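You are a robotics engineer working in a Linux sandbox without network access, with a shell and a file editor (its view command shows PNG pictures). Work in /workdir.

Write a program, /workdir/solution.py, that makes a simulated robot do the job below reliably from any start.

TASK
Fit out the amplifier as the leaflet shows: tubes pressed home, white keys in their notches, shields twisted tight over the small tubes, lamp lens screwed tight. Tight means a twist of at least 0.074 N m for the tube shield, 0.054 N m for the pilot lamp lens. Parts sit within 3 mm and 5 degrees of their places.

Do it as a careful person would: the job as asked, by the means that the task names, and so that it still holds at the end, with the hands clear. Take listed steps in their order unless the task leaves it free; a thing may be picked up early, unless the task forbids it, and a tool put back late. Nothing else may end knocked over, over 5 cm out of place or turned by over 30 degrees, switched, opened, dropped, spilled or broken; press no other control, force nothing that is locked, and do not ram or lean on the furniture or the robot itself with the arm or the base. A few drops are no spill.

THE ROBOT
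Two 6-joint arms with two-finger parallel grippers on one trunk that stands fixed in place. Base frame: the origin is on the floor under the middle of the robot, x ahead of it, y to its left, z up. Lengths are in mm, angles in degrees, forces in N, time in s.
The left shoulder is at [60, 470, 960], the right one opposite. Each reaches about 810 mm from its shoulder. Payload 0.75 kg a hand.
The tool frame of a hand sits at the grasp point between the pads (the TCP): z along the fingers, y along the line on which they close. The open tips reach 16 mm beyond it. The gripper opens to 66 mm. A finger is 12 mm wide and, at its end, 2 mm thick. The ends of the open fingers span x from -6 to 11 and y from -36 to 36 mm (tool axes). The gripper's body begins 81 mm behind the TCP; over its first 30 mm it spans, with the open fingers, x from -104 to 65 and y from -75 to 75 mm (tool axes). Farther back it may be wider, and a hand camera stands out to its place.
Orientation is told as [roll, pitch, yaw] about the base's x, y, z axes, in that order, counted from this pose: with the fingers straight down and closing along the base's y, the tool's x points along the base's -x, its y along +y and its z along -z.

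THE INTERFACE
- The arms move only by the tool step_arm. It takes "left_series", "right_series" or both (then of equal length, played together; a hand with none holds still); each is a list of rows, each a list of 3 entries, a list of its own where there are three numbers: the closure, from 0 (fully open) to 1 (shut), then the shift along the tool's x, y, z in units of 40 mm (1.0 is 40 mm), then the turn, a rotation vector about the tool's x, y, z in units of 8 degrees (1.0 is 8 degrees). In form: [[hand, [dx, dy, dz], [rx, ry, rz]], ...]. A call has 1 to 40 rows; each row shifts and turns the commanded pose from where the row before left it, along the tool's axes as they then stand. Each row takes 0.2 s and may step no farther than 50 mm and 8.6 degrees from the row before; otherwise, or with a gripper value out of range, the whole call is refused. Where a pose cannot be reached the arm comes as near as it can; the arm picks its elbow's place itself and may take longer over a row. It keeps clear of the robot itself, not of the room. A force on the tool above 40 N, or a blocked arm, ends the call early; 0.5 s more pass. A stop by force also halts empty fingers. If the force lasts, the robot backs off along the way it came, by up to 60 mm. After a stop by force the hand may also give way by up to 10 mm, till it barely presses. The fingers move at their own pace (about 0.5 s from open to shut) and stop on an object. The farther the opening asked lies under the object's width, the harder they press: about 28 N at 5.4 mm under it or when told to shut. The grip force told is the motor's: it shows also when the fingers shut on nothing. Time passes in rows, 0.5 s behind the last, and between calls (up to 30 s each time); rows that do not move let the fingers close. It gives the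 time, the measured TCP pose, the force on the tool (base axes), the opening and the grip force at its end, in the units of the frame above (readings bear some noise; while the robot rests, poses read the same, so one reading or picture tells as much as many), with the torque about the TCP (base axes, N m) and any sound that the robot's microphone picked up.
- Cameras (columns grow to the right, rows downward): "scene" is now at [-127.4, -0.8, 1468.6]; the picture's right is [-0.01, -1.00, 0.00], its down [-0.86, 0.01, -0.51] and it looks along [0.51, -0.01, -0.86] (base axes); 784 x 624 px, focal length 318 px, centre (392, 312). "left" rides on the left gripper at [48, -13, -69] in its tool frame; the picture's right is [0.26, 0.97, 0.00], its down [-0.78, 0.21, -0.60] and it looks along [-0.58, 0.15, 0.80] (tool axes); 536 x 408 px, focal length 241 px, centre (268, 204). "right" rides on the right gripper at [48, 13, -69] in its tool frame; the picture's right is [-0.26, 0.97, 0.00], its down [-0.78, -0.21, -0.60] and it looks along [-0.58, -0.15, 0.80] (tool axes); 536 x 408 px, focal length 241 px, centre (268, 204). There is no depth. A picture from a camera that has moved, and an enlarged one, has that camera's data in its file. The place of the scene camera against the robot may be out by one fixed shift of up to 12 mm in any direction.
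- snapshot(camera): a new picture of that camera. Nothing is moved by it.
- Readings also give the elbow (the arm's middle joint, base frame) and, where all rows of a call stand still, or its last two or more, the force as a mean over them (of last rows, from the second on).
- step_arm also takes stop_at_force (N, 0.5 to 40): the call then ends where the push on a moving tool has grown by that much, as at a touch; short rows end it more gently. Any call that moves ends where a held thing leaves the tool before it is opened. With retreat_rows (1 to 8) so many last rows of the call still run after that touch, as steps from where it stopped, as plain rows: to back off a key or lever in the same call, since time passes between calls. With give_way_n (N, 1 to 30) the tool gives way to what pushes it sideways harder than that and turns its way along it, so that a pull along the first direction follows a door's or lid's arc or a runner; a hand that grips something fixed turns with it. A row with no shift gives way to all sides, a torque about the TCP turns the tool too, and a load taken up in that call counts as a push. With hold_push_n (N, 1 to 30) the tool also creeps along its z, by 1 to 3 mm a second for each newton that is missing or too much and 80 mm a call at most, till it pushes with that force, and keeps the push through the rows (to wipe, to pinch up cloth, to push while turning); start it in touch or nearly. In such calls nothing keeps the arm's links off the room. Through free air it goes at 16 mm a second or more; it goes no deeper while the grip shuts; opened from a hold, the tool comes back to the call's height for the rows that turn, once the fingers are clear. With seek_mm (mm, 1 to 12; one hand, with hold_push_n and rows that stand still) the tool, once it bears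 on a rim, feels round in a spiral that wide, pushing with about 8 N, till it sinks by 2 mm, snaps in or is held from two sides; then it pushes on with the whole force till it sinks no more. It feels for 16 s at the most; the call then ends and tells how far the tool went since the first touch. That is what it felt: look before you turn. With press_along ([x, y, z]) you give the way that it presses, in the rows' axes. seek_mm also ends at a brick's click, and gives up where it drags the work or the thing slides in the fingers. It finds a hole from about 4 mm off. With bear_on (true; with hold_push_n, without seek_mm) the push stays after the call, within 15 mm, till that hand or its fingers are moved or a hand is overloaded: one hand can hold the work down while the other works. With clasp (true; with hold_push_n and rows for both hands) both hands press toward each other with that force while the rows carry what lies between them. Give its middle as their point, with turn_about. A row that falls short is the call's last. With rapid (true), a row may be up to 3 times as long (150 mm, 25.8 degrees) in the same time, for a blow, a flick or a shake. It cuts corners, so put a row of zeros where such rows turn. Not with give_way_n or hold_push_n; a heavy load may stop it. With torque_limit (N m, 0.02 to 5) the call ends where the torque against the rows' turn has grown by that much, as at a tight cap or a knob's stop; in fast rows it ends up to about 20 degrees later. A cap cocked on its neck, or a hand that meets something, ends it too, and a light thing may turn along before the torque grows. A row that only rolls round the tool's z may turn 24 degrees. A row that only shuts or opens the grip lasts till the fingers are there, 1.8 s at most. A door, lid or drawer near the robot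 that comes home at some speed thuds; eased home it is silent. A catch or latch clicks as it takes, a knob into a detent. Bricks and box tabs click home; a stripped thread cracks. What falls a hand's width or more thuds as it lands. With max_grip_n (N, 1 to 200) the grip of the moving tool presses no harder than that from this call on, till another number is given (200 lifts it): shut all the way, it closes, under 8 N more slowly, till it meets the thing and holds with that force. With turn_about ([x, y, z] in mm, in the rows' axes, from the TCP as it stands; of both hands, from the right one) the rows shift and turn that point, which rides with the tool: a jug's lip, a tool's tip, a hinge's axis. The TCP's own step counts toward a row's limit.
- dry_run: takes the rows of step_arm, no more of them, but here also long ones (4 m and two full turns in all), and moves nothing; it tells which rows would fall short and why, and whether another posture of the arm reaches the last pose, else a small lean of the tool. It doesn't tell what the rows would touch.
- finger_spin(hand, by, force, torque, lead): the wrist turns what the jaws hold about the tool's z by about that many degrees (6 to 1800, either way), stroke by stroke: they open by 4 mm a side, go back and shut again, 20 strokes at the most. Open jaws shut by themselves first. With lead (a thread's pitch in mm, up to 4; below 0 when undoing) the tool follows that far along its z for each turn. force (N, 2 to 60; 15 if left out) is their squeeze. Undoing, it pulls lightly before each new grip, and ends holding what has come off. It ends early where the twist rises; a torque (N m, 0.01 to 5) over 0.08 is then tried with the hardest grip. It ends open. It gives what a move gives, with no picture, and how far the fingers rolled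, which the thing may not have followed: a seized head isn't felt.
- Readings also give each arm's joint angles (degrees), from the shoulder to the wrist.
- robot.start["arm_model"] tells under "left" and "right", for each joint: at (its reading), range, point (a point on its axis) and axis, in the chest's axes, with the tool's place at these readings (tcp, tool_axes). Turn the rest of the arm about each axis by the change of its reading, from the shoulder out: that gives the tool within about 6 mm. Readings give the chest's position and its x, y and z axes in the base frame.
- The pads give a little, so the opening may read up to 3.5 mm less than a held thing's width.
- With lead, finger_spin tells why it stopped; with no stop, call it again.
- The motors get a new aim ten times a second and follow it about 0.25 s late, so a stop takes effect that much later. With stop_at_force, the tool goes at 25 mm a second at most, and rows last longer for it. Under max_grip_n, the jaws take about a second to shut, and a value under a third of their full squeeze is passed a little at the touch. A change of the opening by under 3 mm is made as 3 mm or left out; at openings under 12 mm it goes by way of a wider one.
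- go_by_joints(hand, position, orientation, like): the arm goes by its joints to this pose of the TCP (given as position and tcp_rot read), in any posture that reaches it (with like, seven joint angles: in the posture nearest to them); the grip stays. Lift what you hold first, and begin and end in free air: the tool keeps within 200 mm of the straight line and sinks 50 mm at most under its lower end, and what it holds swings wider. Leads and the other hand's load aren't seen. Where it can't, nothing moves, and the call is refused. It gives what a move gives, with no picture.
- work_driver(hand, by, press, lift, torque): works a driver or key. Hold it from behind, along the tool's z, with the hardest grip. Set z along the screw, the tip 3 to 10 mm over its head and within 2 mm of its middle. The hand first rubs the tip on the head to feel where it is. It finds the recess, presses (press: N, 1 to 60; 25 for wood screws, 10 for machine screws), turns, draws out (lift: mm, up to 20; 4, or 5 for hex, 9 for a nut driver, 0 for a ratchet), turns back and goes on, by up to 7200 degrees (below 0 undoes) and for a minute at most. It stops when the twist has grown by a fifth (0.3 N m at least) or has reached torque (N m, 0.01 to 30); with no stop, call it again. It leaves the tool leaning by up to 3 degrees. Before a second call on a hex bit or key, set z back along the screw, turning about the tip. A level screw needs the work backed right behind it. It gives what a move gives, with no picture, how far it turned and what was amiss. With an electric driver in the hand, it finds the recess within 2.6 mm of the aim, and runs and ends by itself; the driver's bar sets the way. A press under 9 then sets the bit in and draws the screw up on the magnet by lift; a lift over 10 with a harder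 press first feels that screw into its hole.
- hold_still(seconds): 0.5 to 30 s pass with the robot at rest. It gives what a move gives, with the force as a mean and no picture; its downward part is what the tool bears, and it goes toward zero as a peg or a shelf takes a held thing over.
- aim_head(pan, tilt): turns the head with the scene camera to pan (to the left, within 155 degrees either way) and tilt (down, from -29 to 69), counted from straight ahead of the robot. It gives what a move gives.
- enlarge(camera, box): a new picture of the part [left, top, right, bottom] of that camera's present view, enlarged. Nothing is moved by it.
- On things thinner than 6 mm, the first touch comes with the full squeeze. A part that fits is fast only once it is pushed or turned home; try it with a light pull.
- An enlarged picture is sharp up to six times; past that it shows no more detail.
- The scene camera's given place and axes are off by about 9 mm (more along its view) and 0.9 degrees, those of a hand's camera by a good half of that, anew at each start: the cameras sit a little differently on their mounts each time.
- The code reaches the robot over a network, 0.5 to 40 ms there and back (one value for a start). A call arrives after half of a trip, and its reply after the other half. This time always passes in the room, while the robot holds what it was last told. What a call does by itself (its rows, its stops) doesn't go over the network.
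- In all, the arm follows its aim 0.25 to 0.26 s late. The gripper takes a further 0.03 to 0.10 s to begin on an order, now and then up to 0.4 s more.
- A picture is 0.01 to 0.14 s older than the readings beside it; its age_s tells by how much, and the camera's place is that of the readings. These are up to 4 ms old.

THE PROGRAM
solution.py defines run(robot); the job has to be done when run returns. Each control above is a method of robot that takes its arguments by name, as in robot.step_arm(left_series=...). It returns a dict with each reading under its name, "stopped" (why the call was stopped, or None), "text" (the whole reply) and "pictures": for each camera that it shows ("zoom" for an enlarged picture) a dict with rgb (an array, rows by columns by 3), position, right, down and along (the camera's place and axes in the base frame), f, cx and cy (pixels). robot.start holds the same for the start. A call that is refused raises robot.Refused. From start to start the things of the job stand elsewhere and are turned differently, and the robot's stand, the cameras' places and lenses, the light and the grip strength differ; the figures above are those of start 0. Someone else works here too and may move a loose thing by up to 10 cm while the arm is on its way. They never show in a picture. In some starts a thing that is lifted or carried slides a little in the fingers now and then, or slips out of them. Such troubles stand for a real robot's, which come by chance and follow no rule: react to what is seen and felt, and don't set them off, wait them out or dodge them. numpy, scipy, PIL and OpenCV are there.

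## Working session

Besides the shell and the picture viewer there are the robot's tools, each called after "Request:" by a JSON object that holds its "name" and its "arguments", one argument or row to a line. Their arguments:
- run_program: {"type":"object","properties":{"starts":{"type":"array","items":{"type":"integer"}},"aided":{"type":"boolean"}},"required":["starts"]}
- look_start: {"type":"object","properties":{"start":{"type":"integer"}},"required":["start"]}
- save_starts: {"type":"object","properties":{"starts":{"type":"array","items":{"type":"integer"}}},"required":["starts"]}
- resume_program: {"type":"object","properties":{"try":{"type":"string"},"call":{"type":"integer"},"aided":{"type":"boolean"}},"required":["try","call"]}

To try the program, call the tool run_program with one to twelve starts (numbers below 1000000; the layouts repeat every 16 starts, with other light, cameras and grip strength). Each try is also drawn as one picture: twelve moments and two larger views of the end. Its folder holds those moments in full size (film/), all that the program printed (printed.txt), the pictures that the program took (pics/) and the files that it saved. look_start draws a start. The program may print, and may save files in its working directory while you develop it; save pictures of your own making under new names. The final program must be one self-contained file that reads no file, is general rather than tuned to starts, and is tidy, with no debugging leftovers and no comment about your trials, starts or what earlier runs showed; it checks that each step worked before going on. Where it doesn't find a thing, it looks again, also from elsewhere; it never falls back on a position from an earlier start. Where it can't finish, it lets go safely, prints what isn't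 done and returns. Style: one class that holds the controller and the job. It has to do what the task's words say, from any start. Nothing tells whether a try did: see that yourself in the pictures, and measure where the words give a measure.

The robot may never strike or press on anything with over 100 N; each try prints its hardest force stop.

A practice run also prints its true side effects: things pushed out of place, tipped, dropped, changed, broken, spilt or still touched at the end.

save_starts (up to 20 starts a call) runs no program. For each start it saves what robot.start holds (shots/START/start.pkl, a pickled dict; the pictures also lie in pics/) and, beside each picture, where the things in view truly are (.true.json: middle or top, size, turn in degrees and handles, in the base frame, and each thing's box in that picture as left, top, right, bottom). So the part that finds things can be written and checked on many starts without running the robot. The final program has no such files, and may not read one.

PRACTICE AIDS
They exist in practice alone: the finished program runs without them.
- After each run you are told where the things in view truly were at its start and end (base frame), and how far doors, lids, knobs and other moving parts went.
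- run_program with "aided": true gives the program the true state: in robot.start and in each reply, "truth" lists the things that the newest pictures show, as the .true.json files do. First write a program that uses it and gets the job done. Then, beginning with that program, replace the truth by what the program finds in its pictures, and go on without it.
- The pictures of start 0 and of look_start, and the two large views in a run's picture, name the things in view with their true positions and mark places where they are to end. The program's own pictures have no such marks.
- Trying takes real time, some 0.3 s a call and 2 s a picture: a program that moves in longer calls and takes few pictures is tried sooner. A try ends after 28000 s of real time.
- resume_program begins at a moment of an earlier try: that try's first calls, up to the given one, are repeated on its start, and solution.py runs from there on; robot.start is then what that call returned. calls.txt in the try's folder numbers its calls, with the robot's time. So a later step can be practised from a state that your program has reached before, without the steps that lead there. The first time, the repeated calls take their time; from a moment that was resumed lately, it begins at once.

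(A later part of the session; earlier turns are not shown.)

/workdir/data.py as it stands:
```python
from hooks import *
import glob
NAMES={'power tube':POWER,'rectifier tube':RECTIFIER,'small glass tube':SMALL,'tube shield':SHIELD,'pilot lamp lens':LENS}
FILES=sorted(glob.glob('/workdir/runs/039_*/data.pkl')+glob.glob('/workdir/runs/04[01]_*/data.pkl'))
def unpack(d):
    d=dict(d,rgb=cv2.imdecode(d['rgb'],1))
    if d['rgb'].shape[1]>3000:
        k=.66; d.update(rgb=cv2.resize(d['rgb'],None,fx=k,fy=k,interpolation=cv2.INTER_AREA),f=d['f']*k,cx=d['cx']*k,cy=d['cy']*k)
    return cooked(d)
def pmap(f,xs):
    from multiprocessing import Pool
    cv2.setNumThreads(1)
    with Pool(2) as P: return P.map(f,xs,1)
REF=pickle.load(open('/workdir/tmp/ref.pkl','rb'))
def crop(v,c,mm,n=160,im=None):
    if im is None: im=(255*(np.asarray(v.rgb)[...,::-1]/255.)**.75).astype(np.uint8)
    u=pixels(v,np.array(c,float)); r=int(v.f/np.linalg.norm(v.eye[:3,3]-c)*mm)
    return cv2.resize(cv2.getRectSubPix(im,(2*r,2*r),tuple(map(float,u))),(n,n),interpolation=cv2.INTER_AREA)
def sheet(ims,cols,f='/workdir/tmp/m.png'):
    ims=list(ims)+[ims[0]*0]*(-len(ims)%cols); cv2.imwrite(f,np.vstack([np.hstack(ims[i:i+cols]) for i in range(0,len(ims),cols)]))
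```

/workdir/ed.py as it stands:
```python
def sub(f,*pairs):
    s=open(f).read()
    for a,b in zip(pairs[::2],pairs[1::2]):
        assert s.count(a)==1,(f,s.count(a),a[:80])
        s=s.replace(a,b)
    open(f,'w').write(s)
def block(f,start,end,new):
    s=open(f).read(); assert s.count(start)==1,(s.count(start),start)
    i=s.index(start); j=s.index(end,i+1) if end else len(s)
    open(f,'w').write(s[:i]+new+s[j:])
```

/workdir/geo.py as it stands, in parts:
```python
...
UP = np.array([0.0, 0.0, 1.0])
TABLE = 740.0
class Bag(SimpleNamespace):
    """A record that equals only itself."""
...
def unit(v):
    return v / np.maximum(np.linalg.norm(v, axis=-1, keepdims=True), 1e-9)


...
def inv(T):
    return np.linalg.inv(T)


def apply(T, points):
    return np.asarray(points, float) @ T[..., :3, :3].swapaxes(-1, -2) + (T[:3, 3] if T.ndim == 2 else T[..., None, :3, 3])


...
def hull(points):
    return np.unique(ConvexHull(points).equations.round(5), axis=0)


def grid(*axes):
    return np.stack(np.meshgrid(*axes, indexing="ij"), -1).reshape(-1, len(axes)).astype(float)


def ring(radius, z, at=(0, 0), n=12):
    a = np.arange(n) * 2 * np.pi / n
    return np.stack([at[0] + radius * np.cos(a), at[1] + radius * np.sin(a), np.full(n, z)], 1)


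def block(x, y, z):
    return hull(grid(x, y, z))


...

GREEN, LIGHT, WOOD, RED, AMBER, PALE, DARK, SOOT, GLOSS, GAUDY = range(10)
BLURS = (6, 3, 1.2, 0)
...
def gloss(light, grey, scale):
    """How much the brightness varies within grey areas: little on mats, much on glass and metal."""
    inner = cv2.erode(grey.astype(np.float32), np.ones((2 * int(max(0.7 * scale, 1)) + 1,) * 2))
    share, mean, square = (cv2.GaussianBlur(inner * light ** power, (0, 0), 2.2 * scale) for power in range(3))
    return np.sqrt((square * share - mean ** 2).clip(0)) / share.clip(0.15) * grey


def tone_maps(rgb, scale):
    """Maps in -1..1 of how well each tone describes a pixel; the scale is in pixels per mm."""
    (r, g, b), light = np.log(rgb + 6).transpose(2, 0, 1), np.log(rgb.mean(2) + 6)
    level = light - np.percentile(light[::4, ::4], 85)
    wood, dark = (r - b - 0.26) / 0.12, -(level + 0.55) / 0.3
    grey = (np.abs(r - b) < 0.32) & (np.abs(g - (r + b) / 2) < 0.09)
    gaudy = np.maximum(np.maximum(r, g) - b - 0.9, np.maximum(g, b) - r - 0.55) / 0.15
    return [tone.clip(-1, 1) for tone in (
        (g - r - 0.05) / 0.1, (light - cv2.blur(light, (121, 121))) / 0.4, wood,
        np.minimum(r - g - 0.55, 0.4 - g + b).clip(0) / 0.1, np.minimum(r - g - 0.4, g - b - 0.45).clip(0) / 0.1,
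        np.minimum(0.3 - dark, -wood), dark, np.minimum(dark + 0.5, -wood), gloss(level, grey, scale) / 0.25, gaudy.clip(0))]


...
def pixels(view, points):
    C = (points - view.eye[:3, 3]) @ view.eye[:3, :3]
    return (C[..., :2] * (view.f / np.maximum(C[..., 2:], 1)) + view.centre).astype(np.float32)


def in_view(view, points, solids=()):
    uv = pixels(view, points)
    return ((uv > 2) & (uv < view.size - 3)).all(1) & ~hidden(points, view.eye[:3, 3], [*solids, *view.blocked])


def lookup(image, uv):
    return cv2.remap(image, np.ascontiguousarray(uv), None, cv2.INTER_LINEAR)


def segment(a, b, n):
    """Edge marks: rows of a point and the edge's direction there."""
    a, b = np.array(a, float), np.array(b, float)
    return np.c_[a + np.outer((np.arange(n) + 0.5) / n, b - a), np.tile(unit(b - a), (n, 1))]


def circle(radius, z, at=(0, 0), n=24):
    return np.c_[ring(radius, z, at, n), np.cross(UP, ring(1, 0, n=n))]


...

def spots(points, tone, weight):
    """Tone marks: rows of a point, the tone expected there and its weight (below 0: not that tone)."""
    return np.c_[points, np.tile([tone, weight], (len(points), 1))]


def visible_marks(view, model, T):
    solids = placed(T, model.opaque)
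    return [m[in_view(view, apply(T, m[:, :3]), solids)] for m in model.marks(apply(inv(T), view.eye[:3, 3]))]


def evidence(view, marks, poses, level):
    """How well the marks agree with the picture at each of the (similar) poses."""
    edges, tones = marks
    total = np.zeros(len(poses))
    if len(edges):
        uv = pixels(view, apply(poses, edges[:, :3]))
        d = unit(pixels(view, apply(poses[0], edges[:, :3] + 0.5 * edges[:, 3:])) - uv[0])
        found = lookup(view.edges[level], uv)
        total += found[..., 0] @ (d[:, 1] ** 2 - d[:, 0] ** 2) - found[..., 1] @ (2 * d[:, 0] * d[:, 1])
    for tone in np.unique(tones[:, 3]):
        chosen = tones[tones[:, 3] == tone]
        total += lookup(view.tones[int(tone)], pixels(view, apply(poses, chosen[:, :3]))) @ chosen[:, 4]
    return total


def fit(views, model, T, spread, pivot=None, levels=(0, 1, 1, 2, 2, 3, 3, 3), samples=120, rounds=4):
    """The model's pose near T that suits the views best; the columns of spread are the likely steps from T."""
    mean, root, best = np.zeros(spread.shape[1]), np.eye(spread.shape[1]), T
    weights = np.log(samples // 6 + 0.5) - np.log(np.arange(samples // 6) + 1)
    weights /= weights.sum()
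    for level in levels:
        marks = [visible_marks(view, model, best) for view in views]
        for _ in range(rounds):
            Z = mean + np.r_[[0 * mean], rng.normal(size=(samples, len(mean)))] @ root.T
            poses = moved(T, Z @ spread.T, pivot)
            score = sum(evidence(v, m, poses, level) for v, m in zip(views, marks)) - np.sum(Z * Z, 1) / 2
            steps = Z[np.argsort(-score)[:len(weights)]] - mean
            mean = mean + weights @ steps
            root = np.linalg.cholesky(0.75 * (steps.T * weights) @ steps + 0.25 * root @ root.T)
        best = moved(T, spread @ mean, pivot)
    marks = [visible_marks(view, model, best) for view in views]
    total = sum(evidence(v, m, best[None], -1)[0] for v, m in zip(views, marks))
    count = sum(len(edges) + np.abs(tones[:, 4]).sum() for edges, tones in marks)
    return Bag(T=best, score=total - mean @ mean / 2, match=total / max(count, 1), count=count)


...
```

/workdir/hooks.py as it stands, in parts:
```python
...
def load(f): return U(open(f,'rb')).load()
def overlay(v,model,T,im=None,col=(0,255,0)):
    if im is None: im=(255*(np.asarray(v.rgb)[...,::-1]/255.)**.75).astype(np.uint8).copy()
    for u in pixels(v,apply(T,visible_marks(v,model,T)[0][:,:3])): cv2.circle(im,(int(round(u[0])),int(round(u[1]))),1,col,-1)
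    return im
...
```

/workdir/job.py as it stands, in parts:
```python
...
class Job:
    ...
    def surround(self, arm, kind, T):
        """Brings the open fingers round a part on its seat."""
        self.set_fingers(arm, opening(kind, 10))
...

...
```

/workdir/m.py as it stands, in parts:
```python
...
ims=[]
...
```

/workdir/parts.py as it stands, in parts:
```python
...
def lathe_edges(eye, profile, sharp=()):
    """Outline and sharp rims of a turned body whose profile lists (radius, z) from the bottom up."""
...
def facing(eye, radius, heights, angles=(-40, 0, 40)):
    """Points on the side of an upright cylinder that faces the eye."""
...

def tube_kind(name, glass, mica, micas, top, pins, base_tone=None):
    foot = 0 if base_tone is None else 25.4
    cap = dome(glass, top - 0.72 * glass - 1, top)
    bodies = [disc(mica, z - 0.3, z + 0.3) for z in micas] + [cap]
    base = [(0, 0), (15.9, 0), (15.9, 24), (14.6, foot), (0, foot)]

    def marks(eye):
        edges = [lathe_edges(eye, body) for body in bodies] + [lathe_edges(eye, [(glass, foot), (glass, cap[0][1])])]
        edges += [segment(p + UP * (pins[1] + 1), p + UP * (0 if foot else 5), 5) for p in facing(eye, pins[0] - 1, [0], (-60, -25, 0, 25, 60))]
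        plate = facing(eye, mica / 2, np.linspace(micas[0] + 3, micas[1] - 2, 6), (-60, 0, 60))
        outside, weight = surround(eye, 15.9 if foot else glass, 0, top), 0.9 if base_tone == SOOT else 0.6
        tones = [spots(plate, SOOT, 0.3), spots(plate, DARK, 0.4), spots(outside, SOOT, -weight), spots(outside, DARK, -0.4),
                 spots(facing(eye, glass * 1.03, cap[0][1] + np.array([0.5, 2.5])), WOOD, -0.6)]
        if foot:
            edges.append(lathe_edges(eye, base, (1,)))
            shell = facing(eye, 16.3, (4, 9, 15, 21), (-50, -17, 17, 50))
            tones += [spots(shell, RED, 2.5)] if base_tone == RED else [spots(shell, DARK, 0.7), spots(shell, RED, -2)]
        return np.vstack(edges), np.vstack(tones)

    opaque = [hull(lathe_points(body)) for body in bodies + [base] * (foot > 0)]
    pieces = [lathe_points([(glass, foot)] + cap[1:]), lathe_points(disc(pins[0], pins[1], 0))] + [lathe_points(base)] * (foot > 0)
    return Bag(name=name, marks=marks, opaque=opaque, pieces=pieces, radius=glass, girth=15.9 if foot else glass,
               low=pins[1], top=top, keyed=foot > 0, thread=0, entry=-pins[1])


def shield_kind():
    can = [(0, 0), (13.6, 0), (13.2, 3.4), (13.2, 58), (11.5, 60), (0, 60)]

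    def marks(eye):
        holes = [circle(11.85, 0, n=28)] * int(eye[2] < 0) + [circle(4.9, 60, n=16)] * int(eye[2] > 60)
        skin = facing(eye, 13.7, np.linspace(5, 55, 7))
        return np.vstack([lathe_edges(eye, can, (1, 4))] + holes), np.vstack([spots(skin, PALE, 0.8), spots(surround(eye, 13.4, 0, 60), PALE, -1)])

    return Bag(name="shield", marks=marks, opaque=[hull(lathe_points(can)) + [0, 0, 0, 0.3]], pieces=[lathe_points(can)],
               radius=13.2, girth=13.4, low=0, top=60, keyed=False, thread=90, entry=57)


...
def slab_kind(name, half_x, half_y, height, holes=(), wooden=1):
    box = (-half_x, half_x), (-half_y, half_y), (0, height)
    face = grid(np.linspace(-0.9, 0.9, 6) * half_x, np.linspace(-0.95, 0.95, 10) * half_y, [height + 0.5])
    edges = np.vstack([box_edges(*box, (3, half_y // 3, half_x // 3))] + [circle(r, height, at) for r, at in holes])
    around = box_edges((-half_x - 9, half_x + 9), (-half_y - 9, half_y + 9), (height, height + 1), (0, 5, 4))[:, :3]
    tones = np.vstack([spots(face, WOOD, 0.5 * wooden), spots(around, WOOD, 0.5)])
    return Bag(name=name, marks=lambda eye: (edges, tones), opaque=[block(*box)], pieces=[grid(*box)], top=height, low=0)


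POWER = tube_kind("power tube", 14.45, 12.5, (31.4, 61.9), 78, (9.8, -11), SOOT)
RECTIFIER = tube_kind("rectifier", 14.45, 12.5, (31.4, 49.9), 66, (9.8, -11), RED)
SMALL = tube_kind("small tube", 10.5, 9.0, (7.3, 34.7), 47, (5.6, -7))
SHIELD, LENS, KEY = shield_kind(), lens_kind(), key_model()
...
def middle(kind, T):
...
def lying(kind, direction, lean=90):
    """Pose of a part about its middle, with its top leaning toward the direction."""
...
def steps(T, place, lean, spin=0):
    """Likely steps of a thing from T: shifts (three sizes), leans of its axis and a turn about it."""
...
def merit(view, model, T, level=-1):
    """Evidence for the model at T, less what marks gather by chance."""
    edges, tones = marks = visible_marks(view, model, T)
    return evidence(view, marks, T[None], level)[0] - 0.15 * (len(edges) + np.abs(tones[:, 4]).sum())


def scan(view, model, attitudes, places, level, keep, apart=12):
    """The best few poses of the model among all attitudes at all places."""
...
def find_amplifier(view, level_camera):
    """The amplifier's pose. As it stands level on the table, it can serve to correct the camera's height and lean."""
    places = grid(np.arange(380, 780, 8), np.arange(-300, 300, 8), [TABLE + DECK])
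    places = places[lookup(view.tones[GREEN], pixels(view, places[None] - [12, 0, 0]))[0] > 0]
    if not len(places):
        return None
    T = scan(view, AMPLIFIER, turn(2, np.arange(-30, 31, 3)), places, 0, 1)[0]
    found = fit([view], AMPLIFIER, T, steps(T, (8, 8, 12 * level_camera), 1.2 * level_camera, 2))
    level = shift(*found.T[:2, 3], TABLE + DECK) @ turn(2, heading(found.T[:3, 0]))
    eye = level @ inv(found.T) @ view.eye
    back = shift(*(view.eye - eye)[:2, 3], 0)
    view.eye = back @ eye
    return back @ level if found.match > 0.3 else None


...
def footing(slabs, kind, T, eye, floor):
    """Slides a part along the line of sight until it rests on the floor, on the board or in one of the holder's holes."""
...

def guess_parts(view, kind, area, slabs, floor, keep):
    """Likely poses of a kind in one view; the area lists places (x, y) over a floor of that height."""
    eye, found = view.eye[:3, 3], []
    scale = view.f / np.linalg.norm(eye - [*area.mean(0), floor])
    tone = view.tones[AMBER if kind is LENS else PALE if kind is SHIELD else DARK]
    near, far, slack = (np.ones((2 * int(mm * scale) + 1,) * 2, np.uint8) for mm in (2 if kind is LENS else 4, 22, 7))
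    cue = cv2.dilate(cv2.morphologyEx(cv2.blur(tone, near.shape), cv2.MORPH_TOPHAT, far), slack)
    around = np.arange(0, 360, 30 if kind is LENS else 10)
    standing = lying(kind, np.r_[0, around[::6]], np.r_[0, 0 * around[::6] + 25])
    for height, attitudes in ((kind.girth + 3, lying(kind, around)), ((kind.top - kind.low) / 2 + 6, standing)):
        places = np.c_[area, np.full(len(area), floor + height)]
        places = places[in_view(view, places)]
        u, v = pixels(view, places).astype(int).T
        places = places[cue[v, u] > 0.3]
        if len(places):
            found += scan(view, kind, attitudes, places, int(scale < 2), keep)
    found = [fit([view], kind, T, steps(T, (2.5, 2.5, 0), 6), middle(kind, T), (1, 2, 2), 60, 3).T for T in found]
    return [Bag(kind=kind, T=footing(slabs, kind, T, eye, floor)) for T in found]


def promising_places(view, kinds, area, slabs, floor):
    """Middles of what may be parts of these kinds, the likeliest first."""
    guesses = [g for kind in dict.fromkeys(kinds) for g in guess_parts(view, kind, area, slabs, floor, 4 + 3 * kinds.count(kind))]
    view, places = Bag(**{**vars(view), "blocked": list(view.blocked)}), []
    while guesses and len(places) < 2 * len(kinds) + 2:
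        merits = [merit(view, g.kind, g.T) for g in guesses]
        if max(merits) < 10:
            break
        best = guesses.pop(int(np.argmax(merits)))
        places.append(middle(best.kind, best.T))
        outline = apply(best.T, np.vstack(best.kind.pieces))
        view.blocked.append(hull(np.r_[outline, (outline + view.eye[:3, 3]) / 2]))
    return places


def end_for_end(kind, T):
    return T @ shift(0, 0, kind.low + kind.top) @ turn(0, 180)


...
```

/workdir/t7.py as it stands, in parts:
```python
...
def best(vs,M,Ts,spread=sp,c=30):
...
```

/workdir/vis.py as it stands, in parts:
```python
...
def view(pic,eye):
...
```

```bash
cd /workdir && mkdir -p old/c7 && cp geo.py parts.py plan.py job.py hooks.py old/c7/ && python - <<'E'
from ed import *
sub('geo.py','GREEN, LIGHT, WOOD, RED, AMBER, PALE, DARK, SOOT, GLOSS, GAUDY = range(10)','GREEN, LIGHT, WOOD, PALE, DARK, SOOT, RED, AMBER, GLOSS, GAUDY = range(10)',
'"""Maps in -1..1 of how well each tone describes a pixel; the scale is in pixels per mm."""','"""How well each tone describes a pixel, in -1..1 (from red on, in 0..1); the scale is in pixels per mm."""',
'''    gaudy = np.maximum(np.maximum(r, g) - b - 0.9, np.maximum(g, b) - r - 0.55) / 0.15
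    return [tone.clip(-1, 1) for tone in (
        (g - r - 0.05) / 0.1, (light - cv2.blur(light, (121, 121))) / 0.4, wood,
        np.minimum(r - g - 0.55, 0.4 - g + b).clip(0) / 0.1, np.minimum(r - g - 0.4, g - b - 0.45).clip(0) / 0.1,
        np.minimum(0.3 - dark, -wood), dark, np.minimum(dark + 0.5, -wood), gloss(level, grey, scale) / 0.25, gaudy.clip(0))]
''','''    tones = ((g - r - 0.05) / 0.1, (light - cv2.blur(light, (121, 121))) / 0.4, wood, np.minimum(0.3 - dark, -wood), dark,
             np.minimum(dark + 0.5, -wood), np.minimum(r - g - 0.55, 0.4 - g + b) / 0.1, np.minimum(r - g - 0.4, g - b - 0.45) / 0.1,
             gloss(level, grey, scale) / 0.25, np.maximum(np.maximum(r, g) - b - 0.9, np.maximum(g, b) - r - 0.55) / 0.15)
    return [tone.clip(-1 if name < RED else 0, 1) for name, tone in enumerate(tones)]
''',
'''def evidence(view''','''def full_score(marks):
    edges, tones = marks
    return len(edges) + np.where(tones[:, 3] < RED, np.abs(tones[:, 4]), tones[:, 4].clip(0)).sum()


def evidence(view''',
'count = sum(len(edges) + np.abs(tones[:, 4]).sum() for edges, tones in marks)','count = sum(map(full_score, marks))',
'''def spots(points, tone, weight):
    """Tone marks: rows of a point, the tone expected there and its weight (below 0: not that tone)."""
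    return np.c_[points, np.tile([tone, weight], (len(points), 1))]
''','''def spots(points, weights):
    """Tone marks: rows of a point, a tone expected there and its weight (below 0: not that tone)."""
    return np.vstack([np.c_[points, np.tile(pair, (len(points), 1))] for pair in weights.items()])
''')
import re
for f in ('geo.py','parts.py'):
    s=open(f).read(); s=re.sub(r', (GREEN|LIGHT|WOOD|PALE|DARK|SOOT|RED|AMBER), (-?[\d.]+( \* wooden)?|-weight)\)',r', {\1: \2})',s); open(f,'w').write(s)
block('parts.py','        edges = [lathe_edges(eye, body) for body in bodies]','        return np.vstack(edges), np.vstack(tones)','''        edges = [lathe_edges(eye, body) for body in (*bodies, [(glass, foot), (glass, cap[0][1])], [(0.65 * mica, z) for z in micas])]
        edges += [segment(p + UP * (pins[1] + 1), p + UP * (0 if foot else 5), 5) for p in facing(eye, pins[0] - 1, [0], (-60, -25, 0, 25, 60))]
        plate = facing(eye, mica / 2, np.linspace(micas[0] + 3, micas[1] - 2, 6), (-60, 0, 60))
        getter = np.r_[facing(eye, glass * 1.03, cap[0][1] + np.array([0.5, 2.5])), ring(0.6 * glass, top - 0.7, n=6)]
        tones = [spots(plate, {DARK: 0.6, GLOSS: 1, GAUDY: -1.5}), spots(getter, {WOOD: -0.3, GLOSS: 1, GAUDY: -1.5}),
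                 spots(facing(eye, pins[0] - 1, np.array([0.2, 0.5, 0.8]) * pins[1], (-60, 0, 60)), {PALE: 0.5, GLOSS: 1, GAUDY: -1.5}),
                 spots(surround(eye, 15.9 if foot else glass, 0, top), {WOOD: 0.6, SOOT: -0.5, DARK: -0.4, GLOSS: -1, GAUDY: -1.5})]
        if foot:
            edges.append(lathe_edges(eye, base, (1,)))
            tones.append(spots(facing(eye, 16.3, (4, 9, 15, 21), (-50, -17, 17, 50)), base_tones))
''')
sub('parts.py','base_tone=None','base_tones=None','foot = 0 if base_tone is None else 25.4','foot = 25.4 if base_tones else 0',
'(9.8, -11), SOOT)','(9.8, -11), {DARK: 0.7, RED: -2, GAUDY: -1.5})','(9.8, -11), RED)','(9.8, -11), {RED: 2.5})',
'''    edges, tones = marks = visible_marks(view, model, T)
    return evidence(view, marks, T[None], level)[0] - 0.15 * (len(edges) + np.abs(tones[:, 4]).sum())''','''    marks = visible_marks(view, model, T)
    return evidence(view, marks, T[None], level)[0] - 0.15 * full_score(marks)''')
block('parts.py','        holes = [circle(11.85','    return Bag(name="shield"','''        edges = [lathe_edges(eye, can, (1, 4))] + [segment(p + 6 * UP, p + 54 * UP, 8) for p in facing(eye, 13.5, [0], (-50, -25, 0, 25, 50))]
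        tones = [spots(facing(eye, 13.7, np.linspace(5, 55, 7)), {PALE: 0.3, LIGHT: 0.5, GLOSS: 0.4, GAUDY: -1.5}),
                 spots(surround(eye, 13.4, 0, 60), {PALE: -0.7, LIGHT: -0.9, GAUDY: -2})]
        for radius, z, count, shows in ((11.85, -0.1, 28, eye[2] < 0), (4.9, 60.1, 16, eye[2] > 60)):
            edges += [circle(radius, z, n=count)] * int(shows)
            tones += [spots(ring(radius / 2, z, n=count // 4), {DARK: 1.2})] * int(shows)
        return np.vstack(edges), np.vstack(tones)

''')
block('parts.py','    tone = view.tones[AMBER if','    around = ','''    near, slack = ((2 * int(mm * scale) + 1,) * 2 for mm in (1.5, 6))
    cue = cv2.dilate(cv2.blur(view.tones[AMBER] if kind is LENS else -view.tones[WOOD], near), np.ones(slack, np.uint8))
''')
E
grep -n "spots(" geo.py parts.py | cut -c1-200
cat > tmp/ev_sv.py <<'E'
from data import *
def work(f):
    D=load(f); v=unpack(D['survey']); out=[]; t0=time.process_time()
    table=grid(np.arange(240,D['amp'][0,3]+110,3),np.arange(-660,660,3)); true=[t for t in D['things'] if t['name'] in NAMES]
    s=f[-11:-9]+' '
    for kinds in ([POWER,POWER,RECTIFIER,SMALL,SMALL,SMALL],[SHIELD]*3+[LENS]):
        MER.clear(); ps=promising_places(v,kinds,table,D['slabs'],TABLE); mine=[t for t in true if NAMES[t['name']] in kinds]; got=set()
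        for p,m in zip(ps,MER):
            d=[np.linalg.norm(p[:2]-t['centre'][:2]) for t in mine]; i=np.argmin(d)
            if d[i]<22 and i not in got: got.add(i); s+=f"{m[1][:2]}{m[0]:.0f}"+('' if NAMES[mine[i]['name']].name==m[1] else '?')+(f'({d[i]:.0f})' if d[i]>9 else '')+' '
            else: s+=f'[{m[0]:.0f}] '
        s+=''.join(f"MISS {t['name'][:6]}{t['centre'][:2].round()} " for i,t in enumerate(mine) if i not in got)+'| '
    print(s,f'{time.process_time()-t0:.0f}s',flush=True)
MER=[]
import parts
src=open('parts.py').read(); i=src.index('def promising_places'); src=src[i:src.index('\n\n\n',i)].replace('        places.append(','        MER.append((max(merits),best.kind.name)); places.append(')
exec(src)
pmap(work,FILES)
E
time ./py tmp/ev_sv.py | sort
```

```text
geo.py:275:def spots(points, weights):
geo.py:366:    tones = np.vstack([spots(top, {GREEN: 0.2}), spots(np.r_[grid((-88, 88), along, [0]), grid(across, (-168, 168), [0])], {GREEN: -0.2}),
geo.py:367:                       spots(ring(7, 4, PILOT), {GREEN: -0.3})] + [spots(ring(9, 9.2, p), {LIGHT: 0.5}) for p in PREAMP]
geo.py:368:                      + [spots(ring(r, 16.8, p), {GREEN: -0.3}) for p in OCTAL for r in (8, 16)])
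parts.py:67:        tones = [spots(plate, {DARK: 0.6, GLOSS: 1, GAUDY: -1.5}), spots(getter, {WOOD: -0.3, GLOSS: 1, GAUDY: -1.5}),
parts.py:68:                 spots(facing(eye, pins[0] - 1, np.array([0.2, 0.5, 0.8]) * pins[1], (-60, 0, 60)), {PALE: 0.5, GLOSS: 1, GAUDY: -1.5}),
parts.py:69:                 spots(surround(eye, 15.9 if foot else glass, 0, top), {WOOD: 0.6, SOOT: -0.5, DARK: -0.4, GLOSS: -1, GAUDY: -1.5})]
parts.py:72:            tones.append(spots(facing(eye, 16.3, (4, 9, 15, 21), (-50, -17, 17, 50)), base_tones))
parts.py:86:        tones = [spots(facing(eye, 13.7, np.linspace(5, 55, 7)), {PALE: 0.3, LIGHT: 0.5, GLOSS: 0.4, GAUDY: -1.5}),
parts.py:87:                 spots(surround(eye, 13.4, 0, 60), {PALE: -0.7, LIGHT: -0.9, GAUDY: -2})]
parts.py:90:            tones += [spots(ring(radius / 2, z, n=count // 4), {DARK: 1.2})] * int(shows)
parts.py:102:        tones = [spots(np.r_[ring(7.6, 14.4), ring(4.7, 17.6, n=6)], {AMBER: 2}), spots(facing(eye, 9.6, (3, 8)), {AMBER: -1})]
parts.py:118:    marks = box_edges(*box, (8, 3, 2)), np.vstack([spots(white, {DARK: -0.6}), spots(white, {PALE: 0.6}), spots(white, {RED: -0.2})])
parts.py:127:    tones = np.vstack([spots(face, {WOOD: 0.5 * wooden}), spots(around, {WOOD: 0.5})])
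32 po91 re91 po78 sm74 [59] [59] sm55 [46] [45] [43] [42] [32] [32] [31] MISS small [451. 328.] | sh113 sh100 sh58 [52] [45] [36] [36] [36] [33] [31] MISS pilot [ 612. -316.] |  37s
33 re92 po84 sm77 po62 sm47(19) [43] [36] [36] [35] [41] [34] [34] [33] [32] MISS small [581. 227.] | sh60 le37 [36] sh34 [33] [33] [43] [30] [28] [26] MISS tube s[ 316. -454.] |  34s
34 re98 po86 po83 sm71 sm69 [54] [49] [42] [42] [40] [40] [38] [35] [35] MISS small [473. 181.] | sh95 sh92 sh82 [41] [37] [35] [34] [31] le31 [29] |  38s
35 re101 po75 po74 sm70 [65] [52] [51] [39] [37] [41] [37] [37] [31] [31] MISS small [477. 333.] MISS small [523. 228.] | sh114 sh80 sh51 le44 [39] [34] [34] [33] [31] [29] |  42s
36 po84 re80 sm75 [68] po63 sm45 [42] [40] [33] [33] [32] [28] [28] [28] MISS small [478. 381.] | sh99 sh79 sh59 le47 [45] [42] [37] [34] [27] [24] |  43s
37 re95 po94 po81 sm80 sm73 sm68 [49] [48] [47] [40] [35] [35] [34] [34] | sh107 sh104 sh98 [42] [37] [37] [37] [32] [31] [29] MISS pilot [ 615. -297.] |  43s
38 re80 po73 po63 sm57 sm52 [42] [40] [39] [39] [35] [34] [31] [30] [30] MISS small [628. 146.] | sh99 sh91 le50 [48] sh48 [38] [35] [32] [30] [28] |  36s
39 po79 [71] po70 sm58 sm49 re49 [36] [36] [34] [34] re33?(18) [30] [29] [27] | sh96 sh79 sh55(11) [43] le41 [40] [36] [34] [28] [28] |  35s
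40 re86 sm65 po62 sm59 po60 [50] sm39 [37] [36] [34] [32] [29] [28] [27] | sh99 sh73 sh68 [47] [32] le31 [30] [31] [30] [27] |  35s
41 po92 re91 po84 sm68 sm65 sm65 [40] [37] [37] [33] [31] [27] [25] [29] | sh105 sh87 sh63 [51] [46] [43] [39] [36] le34 [32] |  36s
42 re81 po80 po71 sm64 [55] sm49 [37] [36] [33] [35] [35] [28] [26] [26] MISS small [551. 409.] | sh89 sh64 le54 sh49 [46] [35] [35] [35] [34] [30] |  34s
43 po80 po74 sm71 sm70 sm60 [38] re35 [33] [32] [30] [30] [30] [28] [29] | sh96 sh78 sh62 [46] [43] [26] [25] [25] le22 [22] |  32s
44 re93 po79 [70] sm70 sm63 sm62 po37 [35] [31] [35] [31] [30] [28] [27] | sh98 sh92 sh75 [50] [38] le37 [34] [32] [32] [31] |  34s
45 re90 po79 [65] sm65 [54] po48 [39] [34] po31?(21) [27] [26] [26] [26] [26] MISS small [420. 202.] | sh102 sh98 sh84 [68] le45 [40] [37] [37] [33] [31] |  38s
46 re93 [77] po75 sm68 sm67 sm54 [43] [41] [36] [35] [34] [32] [32] [32] MISS power [434. 362.] | sh105 sh100 sh73 [47] [42] le40 [36] [33] [31] [29] |  34s
47 po76 re69 sm63(11) sm56 po50(17) [44] [42] po41?(20) [38] [37] [31] [29] [29] [28] | sh110 sh89 sh53 [52] le43 [43] [42] [35] [32] [30] |  40s
real	5m41.283s
user	9m53.788s
sys	0m0.845s
```

```bash
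cd /workdir && cat > tmp/ev_sv.py <<'E'
from data import *
def work(f):
    D=load(f); v=unpack(D['survey']); out=[]; t0=time.process_time()
    table=grid(np.arange(240,D['amp'][0,3]+110,3),np.arange(-660,660,3)); true=[t for t in D['things'] if t['name'] in NAMES]
    s=f[-11:-9]+' '; im=(255*(np.asarray(v.rgb)[...,::-1]/255.)**.75).astype(np.uint8); im=cv2.resize(im,None,fx=2,fy=2); big=Bag(**{**vars(v),'f':v.f*2,'centre':v.centre*2+.5,'size':v.size*2})
    for kinds in ([POWER,POWER,RECTIFIER,SMALL,SMALL,SMALL],[SHIELD]*3+[LENS]):
        MER.clear(); ps=promising_places(v,kinds,table,D['slabs'],TABLE); mine=[t for t in true if NAMES[t['name']] in kinds]; got=set()
        for p,m in zip(ps,MER):
            d=[np.linalg.norm(p[:2]-t['centre'][:2]) for t in mine]; i=np.argmin(d); ok=d[i]<22 and i not in got
            if ok: got.add(i); s+=f"{m[1].kind.name[:2]}{m[0]:.0f}"+('' if NAMES[mine[i]['name']] is m[1].kind else '?')+(f'({d[i]:.0f})' if d[i]>9 else '')+' '
            else: s+=f'[{m[0]:.0f}] '
            if m[0]>38 or ok: overlay(big,m[1].kind,m[1].T,im,(0,255,0) if ok else (0,0,255)); cv2.putText(im,f'{m[1].kind.name[:2]}{m[0]:.0f}',tuple(pixels(big,p).astype(int)+[20,0]),0,1,(255,0,255),2)
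        s+=''.join(f"MISS {t['name'][:6]}{t['centre'][:2].round()} " for i,t in enumerate(mine) if i not in got)+'| '
    print(s,f'{time.process_time()-t0:.0f}s',flush=True)
    P=pixels(big,D['amp'][:3,3]+np.array([[130,500,-55],[130,-500,-55],[-200,500,-55],[-200,-500,-55]],float)); x0,y0=np.maximum(P.min(0),0).astype(int); x1,y1=P.max(0).astype(int)
    cv2.imwrite(f'tmp/sv{f[-11:-9]}.jpg',cv2.resize(im[y0:y1,x0:x1],(1800,480),interpolation=cv2.INTER_AREA))
MER=[]
import parts
src=open('parts.py').read(); i=src.index('def promising_places'); src=src[i:src.index('\n\n\n',i)].replace('        places.append(','        MER.append((max(merits),best)); places.append(')
exec(src)
pmap(work,[f for f in FILES if len(sys.argv)<2 or f[-11:-9] in sys.argv])
E
./py tmp/ev_sv.py 32 33 45 46 | sort; python m.py 1 1800 tmp/sv32.jpg tmp/sv33.jpg tmp/sv45.jpg tmp/sv46.jpg
```

```text
32 po91 re91 po78 sm74 [59] [59] sm55 [46] [45] [43] [42] [32] [32] [31] MISS small [451. 328.] | sh113 sh100 sh58 [52] [45] [36] [36] [36] [33] [31] MISS pilot [ 612. -316.] |  34s
33 re92 po84 sm77 po62 sm47(19) [43] [36] [36] [35] [41] [34] [34] [33] [32] MISS small [581. 227.] | sh60 le37 [36] sh34 [33] [33] [43] [30] [28] [26] MISS tube s[ 316. -454.] |  32s
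45 re91 po80 [64] sm62 [56] po49 [41] [34] [34] [33] po31?(21) [30] [28] [27] MISS small [420. 202.] | sh104 sh98 sh84 [64] le45 [39] [39] [39] [37] [35] |  35s
46 re96 [77] po75 sm68 sm67 sm55 [43] [35] [37] [33] [32] [32] [31] [31] MISS power [434. 362.] | sh106 sh100 sh73 [48] [43] le40 [35] [34] [33] [33] |  31s
```

View /workdir/tmp/m.png

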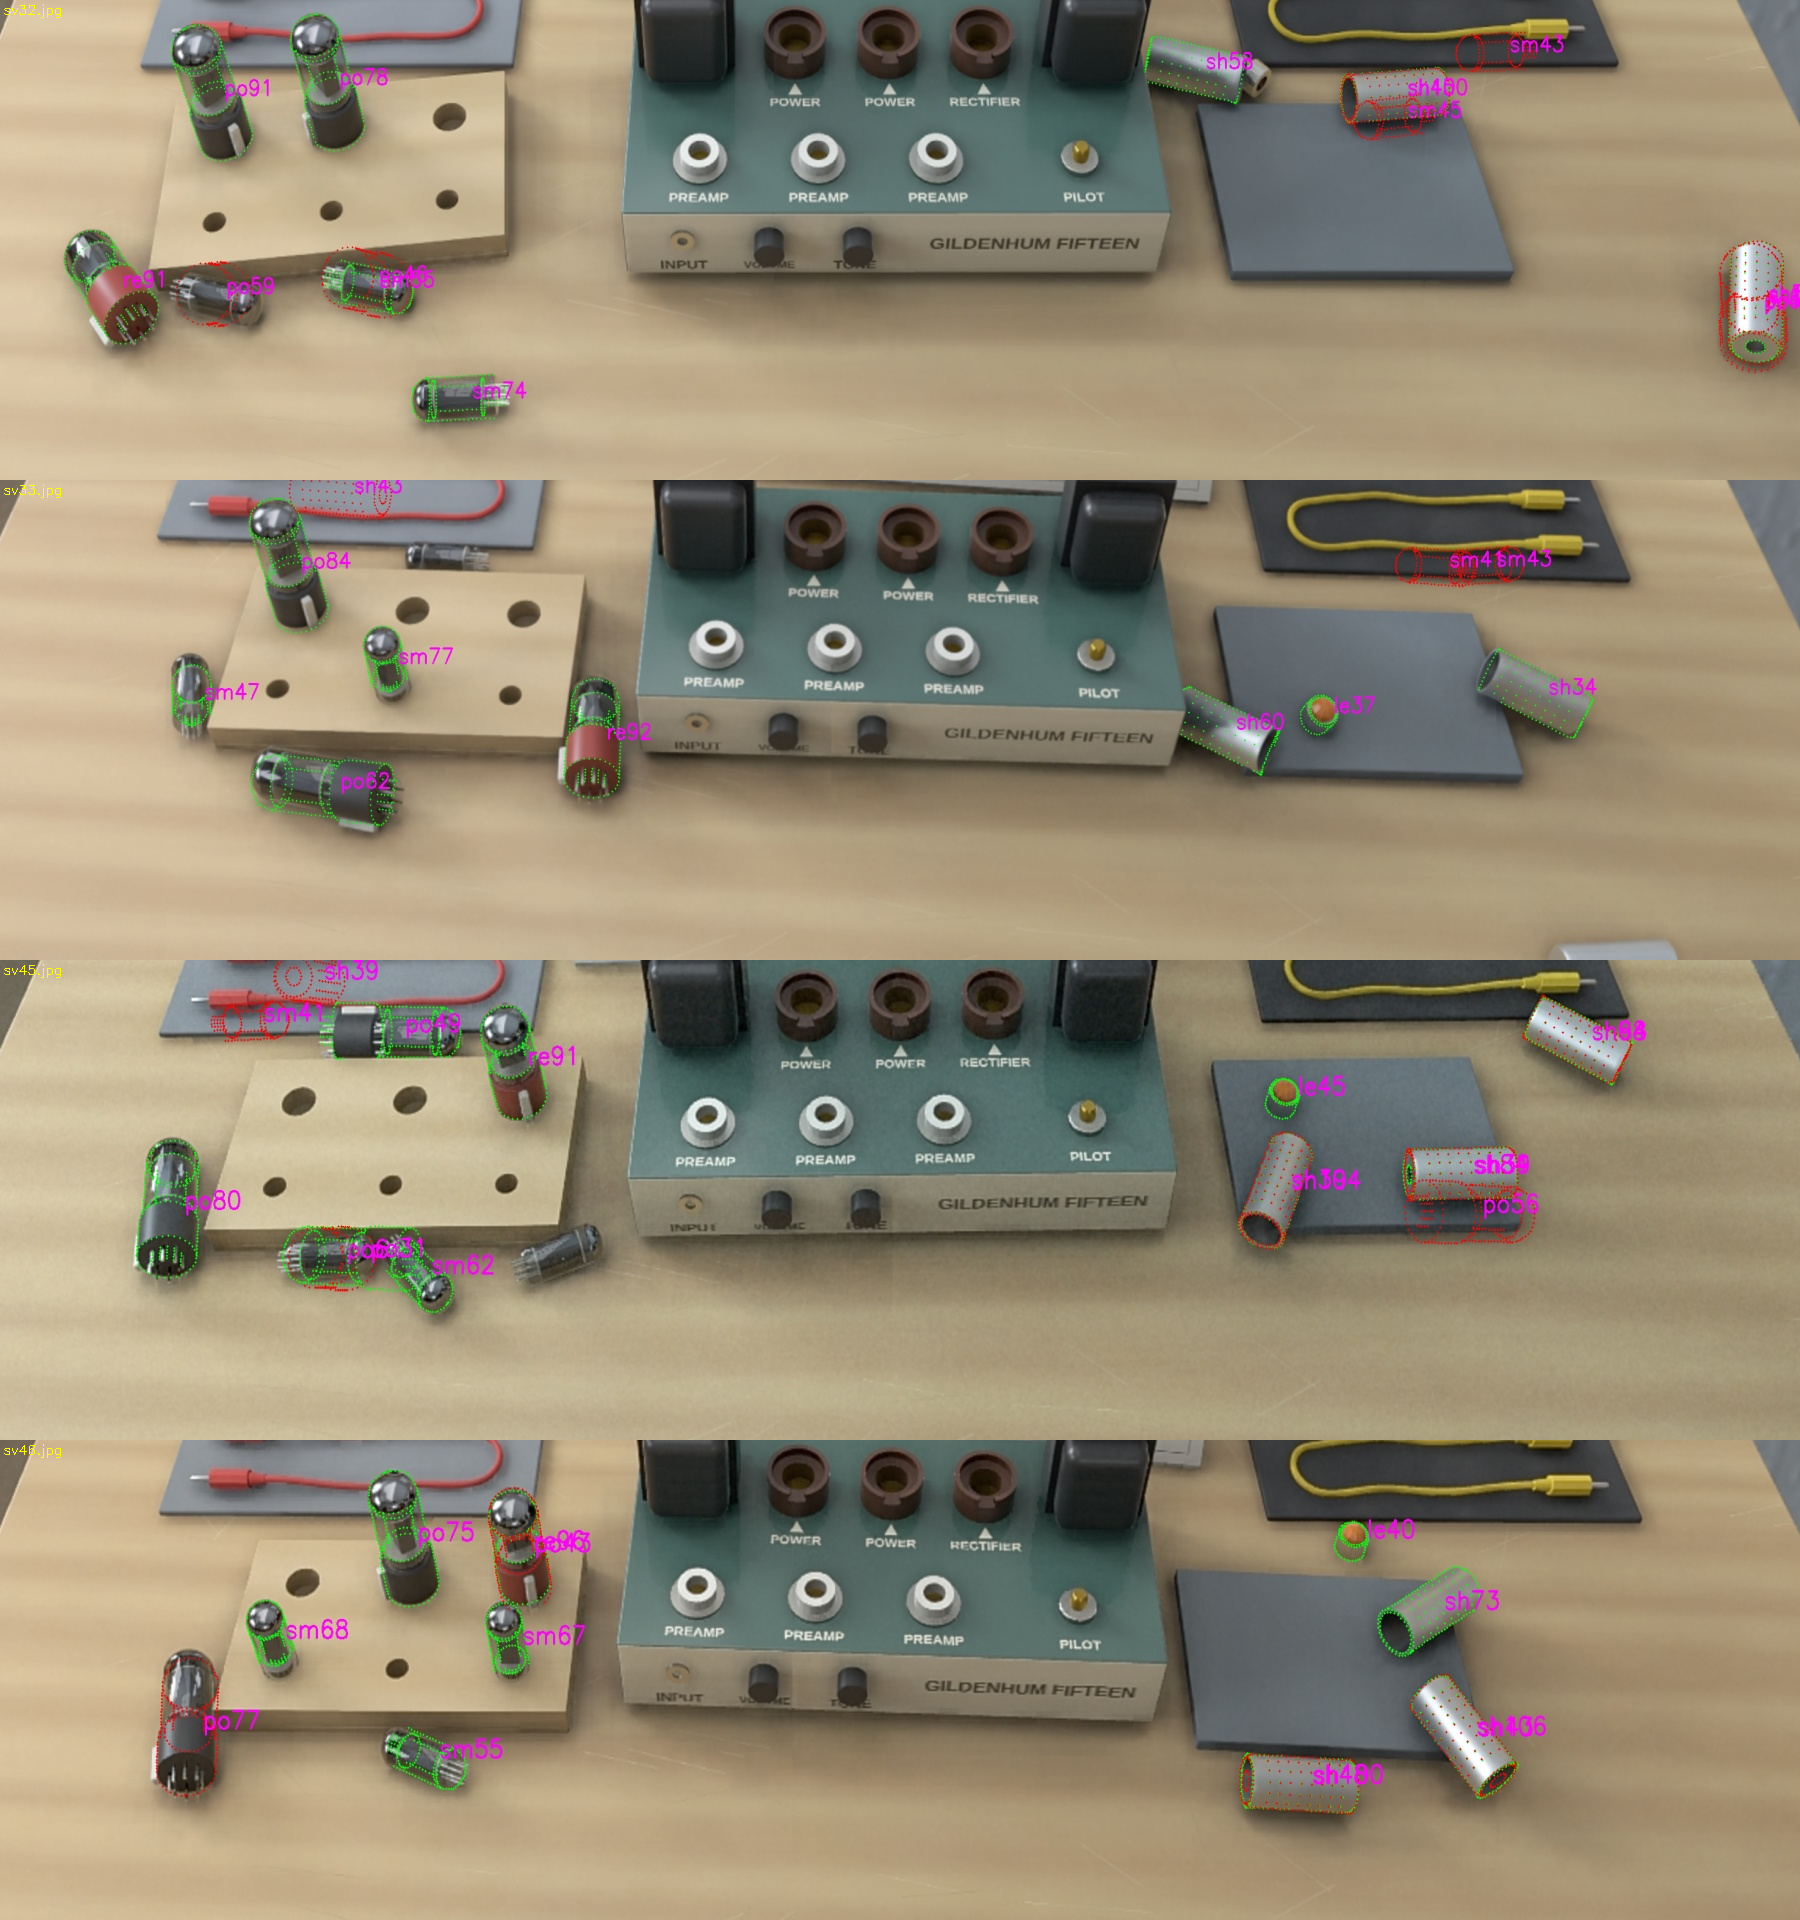

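```bash
cd /workdir && python - <<'E'
from ed import *
block('geo.py','def evidence(view','def fit(','''def projected(view, poses, points):
    """Pixel columns and rows of the points at each of the poses."""
    rows = (inv(view.eye) @ poses)[:, :3].reshape(-1, 4).astype(np.float32)
    x, y, z = (rows[:, :3] @ points.T.astype(np.float32) + rows[:, 3:]).reshape(len(poses), 3, -1).swapaxes(0, 1)
    zoom = np.float32(view.f) / np.maximum(z, 1)
    return x * zoom + np.float32(view.centre[0]), y * zoom + np.float32(view.centre[1])


def evidence(view, marks, poses, level):
    """How well the marks agree with the picture at each of the (similar) poses."""
    edges, tones = marks
    total = np.zeros(len(poses))
    if len(edges):
        d = unit(np.subtract(*(pixels(view, apply(poses[0], edges[:, :3] + k * edges[:, 3:])) for k in (0.5, 0))))
        found = cv2.remap(view.edges[level], *projected(view, poses, edges[:, :3]), cv2.INTER_LINEAR)
        total += found.reshape(len(poses), -1) @ np.c_[d[:, 1] ** 2 - d[:, 0] ** 2, -2 * d[:, 0] * d[:, 1]].ravel()
    if len(tones):
        u, v = projected(view, poses, tones[:, :3])
        v = v.clip(0, int(view.size[1]) - 1) + (tones[:, 3] * view.size[1]).astype(np.float32)
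        total += cv2.remap(view.tones.reshape(-1, view.size[0]), u, v, cv2.INTER_LINEAR) @ tones[:, 4]
    return total


''')
sub('geo.py','return [tone.clip(-1 if name < RED else 0, 1) for name, tone in enumerate(tones)]','return np.array([tone.clip(-1 if name < RED else 0, 1) for name, tone in enumerate(tones)], np.float32)',
'gloss(level, grey, scale) / 0.25','gloss(level, grey, scale) / 0.2 - 0.25',
'''def lookup(image, uv):
    return cv2.remap(image, np.ascontiguousarray(uv), None, cv2.INTER_LINEAR)
''','''def where_shown(view, places, mask):
    """The places that are in view where the mask is set."""
    places = places[in_view(view, places)]
    u, v = pixels(view, places).astype(int).T
    return places[mask[v, u]]
''')
sub('parts.py','''    places = places[lookup(view.tones[GREEN], pixels(view, places[None] - [12, 0, 0]))[0] > 0]
''','''    places = where_shown(view, places - [12, 0, 0], view.tones[GREEN] > 0) + [12, 0, 0]
''')
block('parts.py','def guess_parts(','def end_for_end','''def guess_parts(view, kind, area, slabs, floor, keep, leaning=False):
    """Likely poses of a kind in one view; the area lists places (x, y) over a floor of that height."""
    near, slack = ((2 * int(mm * view.scale) + 1,) * 2 for mm in (1.5, 6))
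    cue = cv2.dilate(cv2.blur(view.tones[AMBER] if kind is LENS else -view.tones[WOOD], near), np.ones(slack, np.uint8)) > 0.3
    around, found = np.arange(0, 360, 30 if kind is LENS else 10), []
    standing = np.r_[[lying(kind, 0, 0)], lying(kind, around[::6], 25)[:6 * leaning]]
    for height, attitudes in ((kind.girth + 3, lying(kind, around)), ((kind.top - kind.low) / 2 + 6, standing)):
        places = where_shown(view, np.c_[area, np.full(len(area), floor + height)], cue)
        found += scan(view, kind, attitudes, places, int(view.scale < 2), keep)
    found = [fit([view], kind, T, steps(T, (2.5, 2.5, 0), 5), middle(kind, T), (1, 2, 2), 60, 3).T for T in found]
    return [Bag(kind=kind, T=footing(slabs, kind, T, view.eye[:3, 3], floor)) for T in found]


def shadow(view, part):
    """The solid that covers all that a part, with some room round it, takes up in the view."""
    outline = apply(part.T, np.vstack(part.kind.pieces))
    return hull(np.r_[outline, (outline + view.eye[:3, 3]) / 2]) - [0, 0, 0, 3]


''')
E
grep -n lookup *.py | grep -v "^old" | head; cat > tmp/ev_sv.py <<'E'
from data import *
def work(f):
    D=load(f); v=unpack(D['survey']); t0=time.process_time(); base=list(v.blocked)
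    table=grid(np.arange(240,D['amp'][0,3]+110,3),np.arange(-660,660,3)); true=[Bag(kind=NAMES[D['cases'][k][1]['name']],T=T) for k,T,m in REF[f]]
    s=f[-11:-9]+' '; im=(255*(np.asarray(v.rgb)[...,::-1]/255.)**.75).astype(np.uint8); im=cv2.resize(im,None,fx=2,fy=2); big=Bag(**{**vars(v),'f':v.f*2,'centre':v.centre*2+.5,'size':v.size*2})
    for kinds in ([POWER,RECTIFIER,SMALL],[SHIELD,LENS]):
        mine=[t for t in true if t.kind in kinds]; blanks=0
        G=[g for k in kinds for g in guess_parts(v,k,table,D['slabs'],TABLE,24)]
        while mine and blanks<10:
            G=[g for g in G if g.kind in [t.kind for t in mine]]
            if not G: break
            ms=[merit(v,g.kind,g.T) for g in G]; g=G[np.argmax(ms)]; m=max(ms); p=middle(g.kind,g.T)
            d=[np.abs(p-middle(t.kind,t.T))[:2].max() for t in mine]; ok=min(d)<36
            overlay(big,g.kind,g.T,im,(0,255,0) if ok else (0,0,255)); cv2.putText(im,f'{g.kind.name[:2]}{m:.0f}',tuple(pixels(big,p).astype(int)+[20,0]),0,1,(255,0,255),2)
            if ok: t=mine.pop(np.argmin(d)); v.blocked.append(shadow(v,t)); s+=f"{g.kind.name[:2]}{m:.0f}"+('' if t.kind is g.kind else '?')+(f'({min(d):.0f})' if min(d)>9 else '')+' '
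            else: s+=f'[{m:.0f}] '; blanks+=1; G=[h for h in G if np.linalg.norm(middle(h.kind,h.T)-p)>30]
        s+=''.join(f"MISS {t.kind.name[:6]}{t.T[:2,3].round()} " for t in mine)+'| '
    print(s,f'{time.process_time()-t0:.0f}s',flush=True)
    P=pixels(big,D['amp'][:3,3]+np.array([[130,500,-55],[130,-500,-55],[-200,500,-55],[-200,-500,-55]],float)); x0,y0=np.maximum(P.min(0),0).astype(int); x1,y1=P.max(0).astype(int)
    cv2.imwrite(f'tmp/sv{f[-11:-9]}.jpg',cv2.resize(im[y0:y1,x0:x1],(1800,480),interpolation=cv2.INTER_AREA))
pmap(work,[f for f in FILES if len(sys.argv)<2 or f[-11:-9] in sys.argv])
E
time OMP_NUM_THREADS=1 OPENBLAS_NUM_THREADS=1 ./py tmp/ev_sv.py | sort
```

```text
vis.py:48:def lookup(image,uv): return cv2.remap(image,uv,None,cv2.INTER_LINEAR)
vis.py:69:        e=lookup(v.edges[level],uv)
vis.py:74:            m=S[:,3]==k; total+=lookup(v.tones[int(k)],np.ascontiguousarray(uv[:,m]))@S[m,4]
32 po91 re90 po83 sm73 sm54 sm51 | sh112 sh100 sh51 MISS lens[ 605. -323.] |  20s
33 re91 po83 sm80 po63 sm59 [39] [33] [32] [32] [29] [26] [24] [24] [23] sm20 | sh60 le42 [35] sh33 [31] [28] [22] [19] [19] [7] [3] [0] [-1] MISS shield[ 316. -484.] |  20s
34 re99 po86(9) po81 sm70 sm60 sm39(12) | sh94 sh87 sh86 le36 |  21s
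35 re98 po79 po67 sm65 sm49 [48] sm39 | sh114 sh77 sh51 le44 |  20s
36 po83 re80 sm73 po67 sm45 sm40 | sh98 sh78 sh59 le48 |  22s
37 re95 po93 po80(10) sm78 sm68 sm66 | sh106 sh103 sh98 le28 |  21s
38 re80 po73 po64 sm57 sm49 [40] sm40 | sh98 sh90 sh52 le49 |  19s
39 po81 sm68 po65?(19) po56 re49 sm48 | sh94 sh79 sh54(9) le41 |  20s
40 re85 po69 po61 sm55 sm48 sm39 | sh99 sh71 sh66 le32 |  19s
41 po92 re92 po84 sm71 sm67 sm65 | sh103 sh86 sh63 le35 |  19s
42 re80 po78 po71 sm54 sm49 [31] [28] [24] [24] [20] [17] [15] [14] [13] [10] MISS small [528. 410.] | sh87 sh63 sh63 le54 |  19s
43 po80 po76 sm69 sm64 sm60 re36(35) | sh96 sh76 sh53 le19 |  18s
44 re93 po80 sm69 sm61 po60 sm54 | sh97 sh91 sh73 le43 |  18s
45 re90 po79 sm64 po59?(10) [55] po49 [35] sm33 | sh103 sh97 sh83 le45 |  20s
46 re95 po73 po72(28) sm67 sm60 sm52 | sh105 sh99 sh72 le38 |  17s
47 po75 re69 sm63 sm55 po52(11) [42] [37] sm36(14) | sh109 sh87 le54 sh51 |  22s
real	2m46.950s
user	5m10.804s
sys	0m7.408s
```

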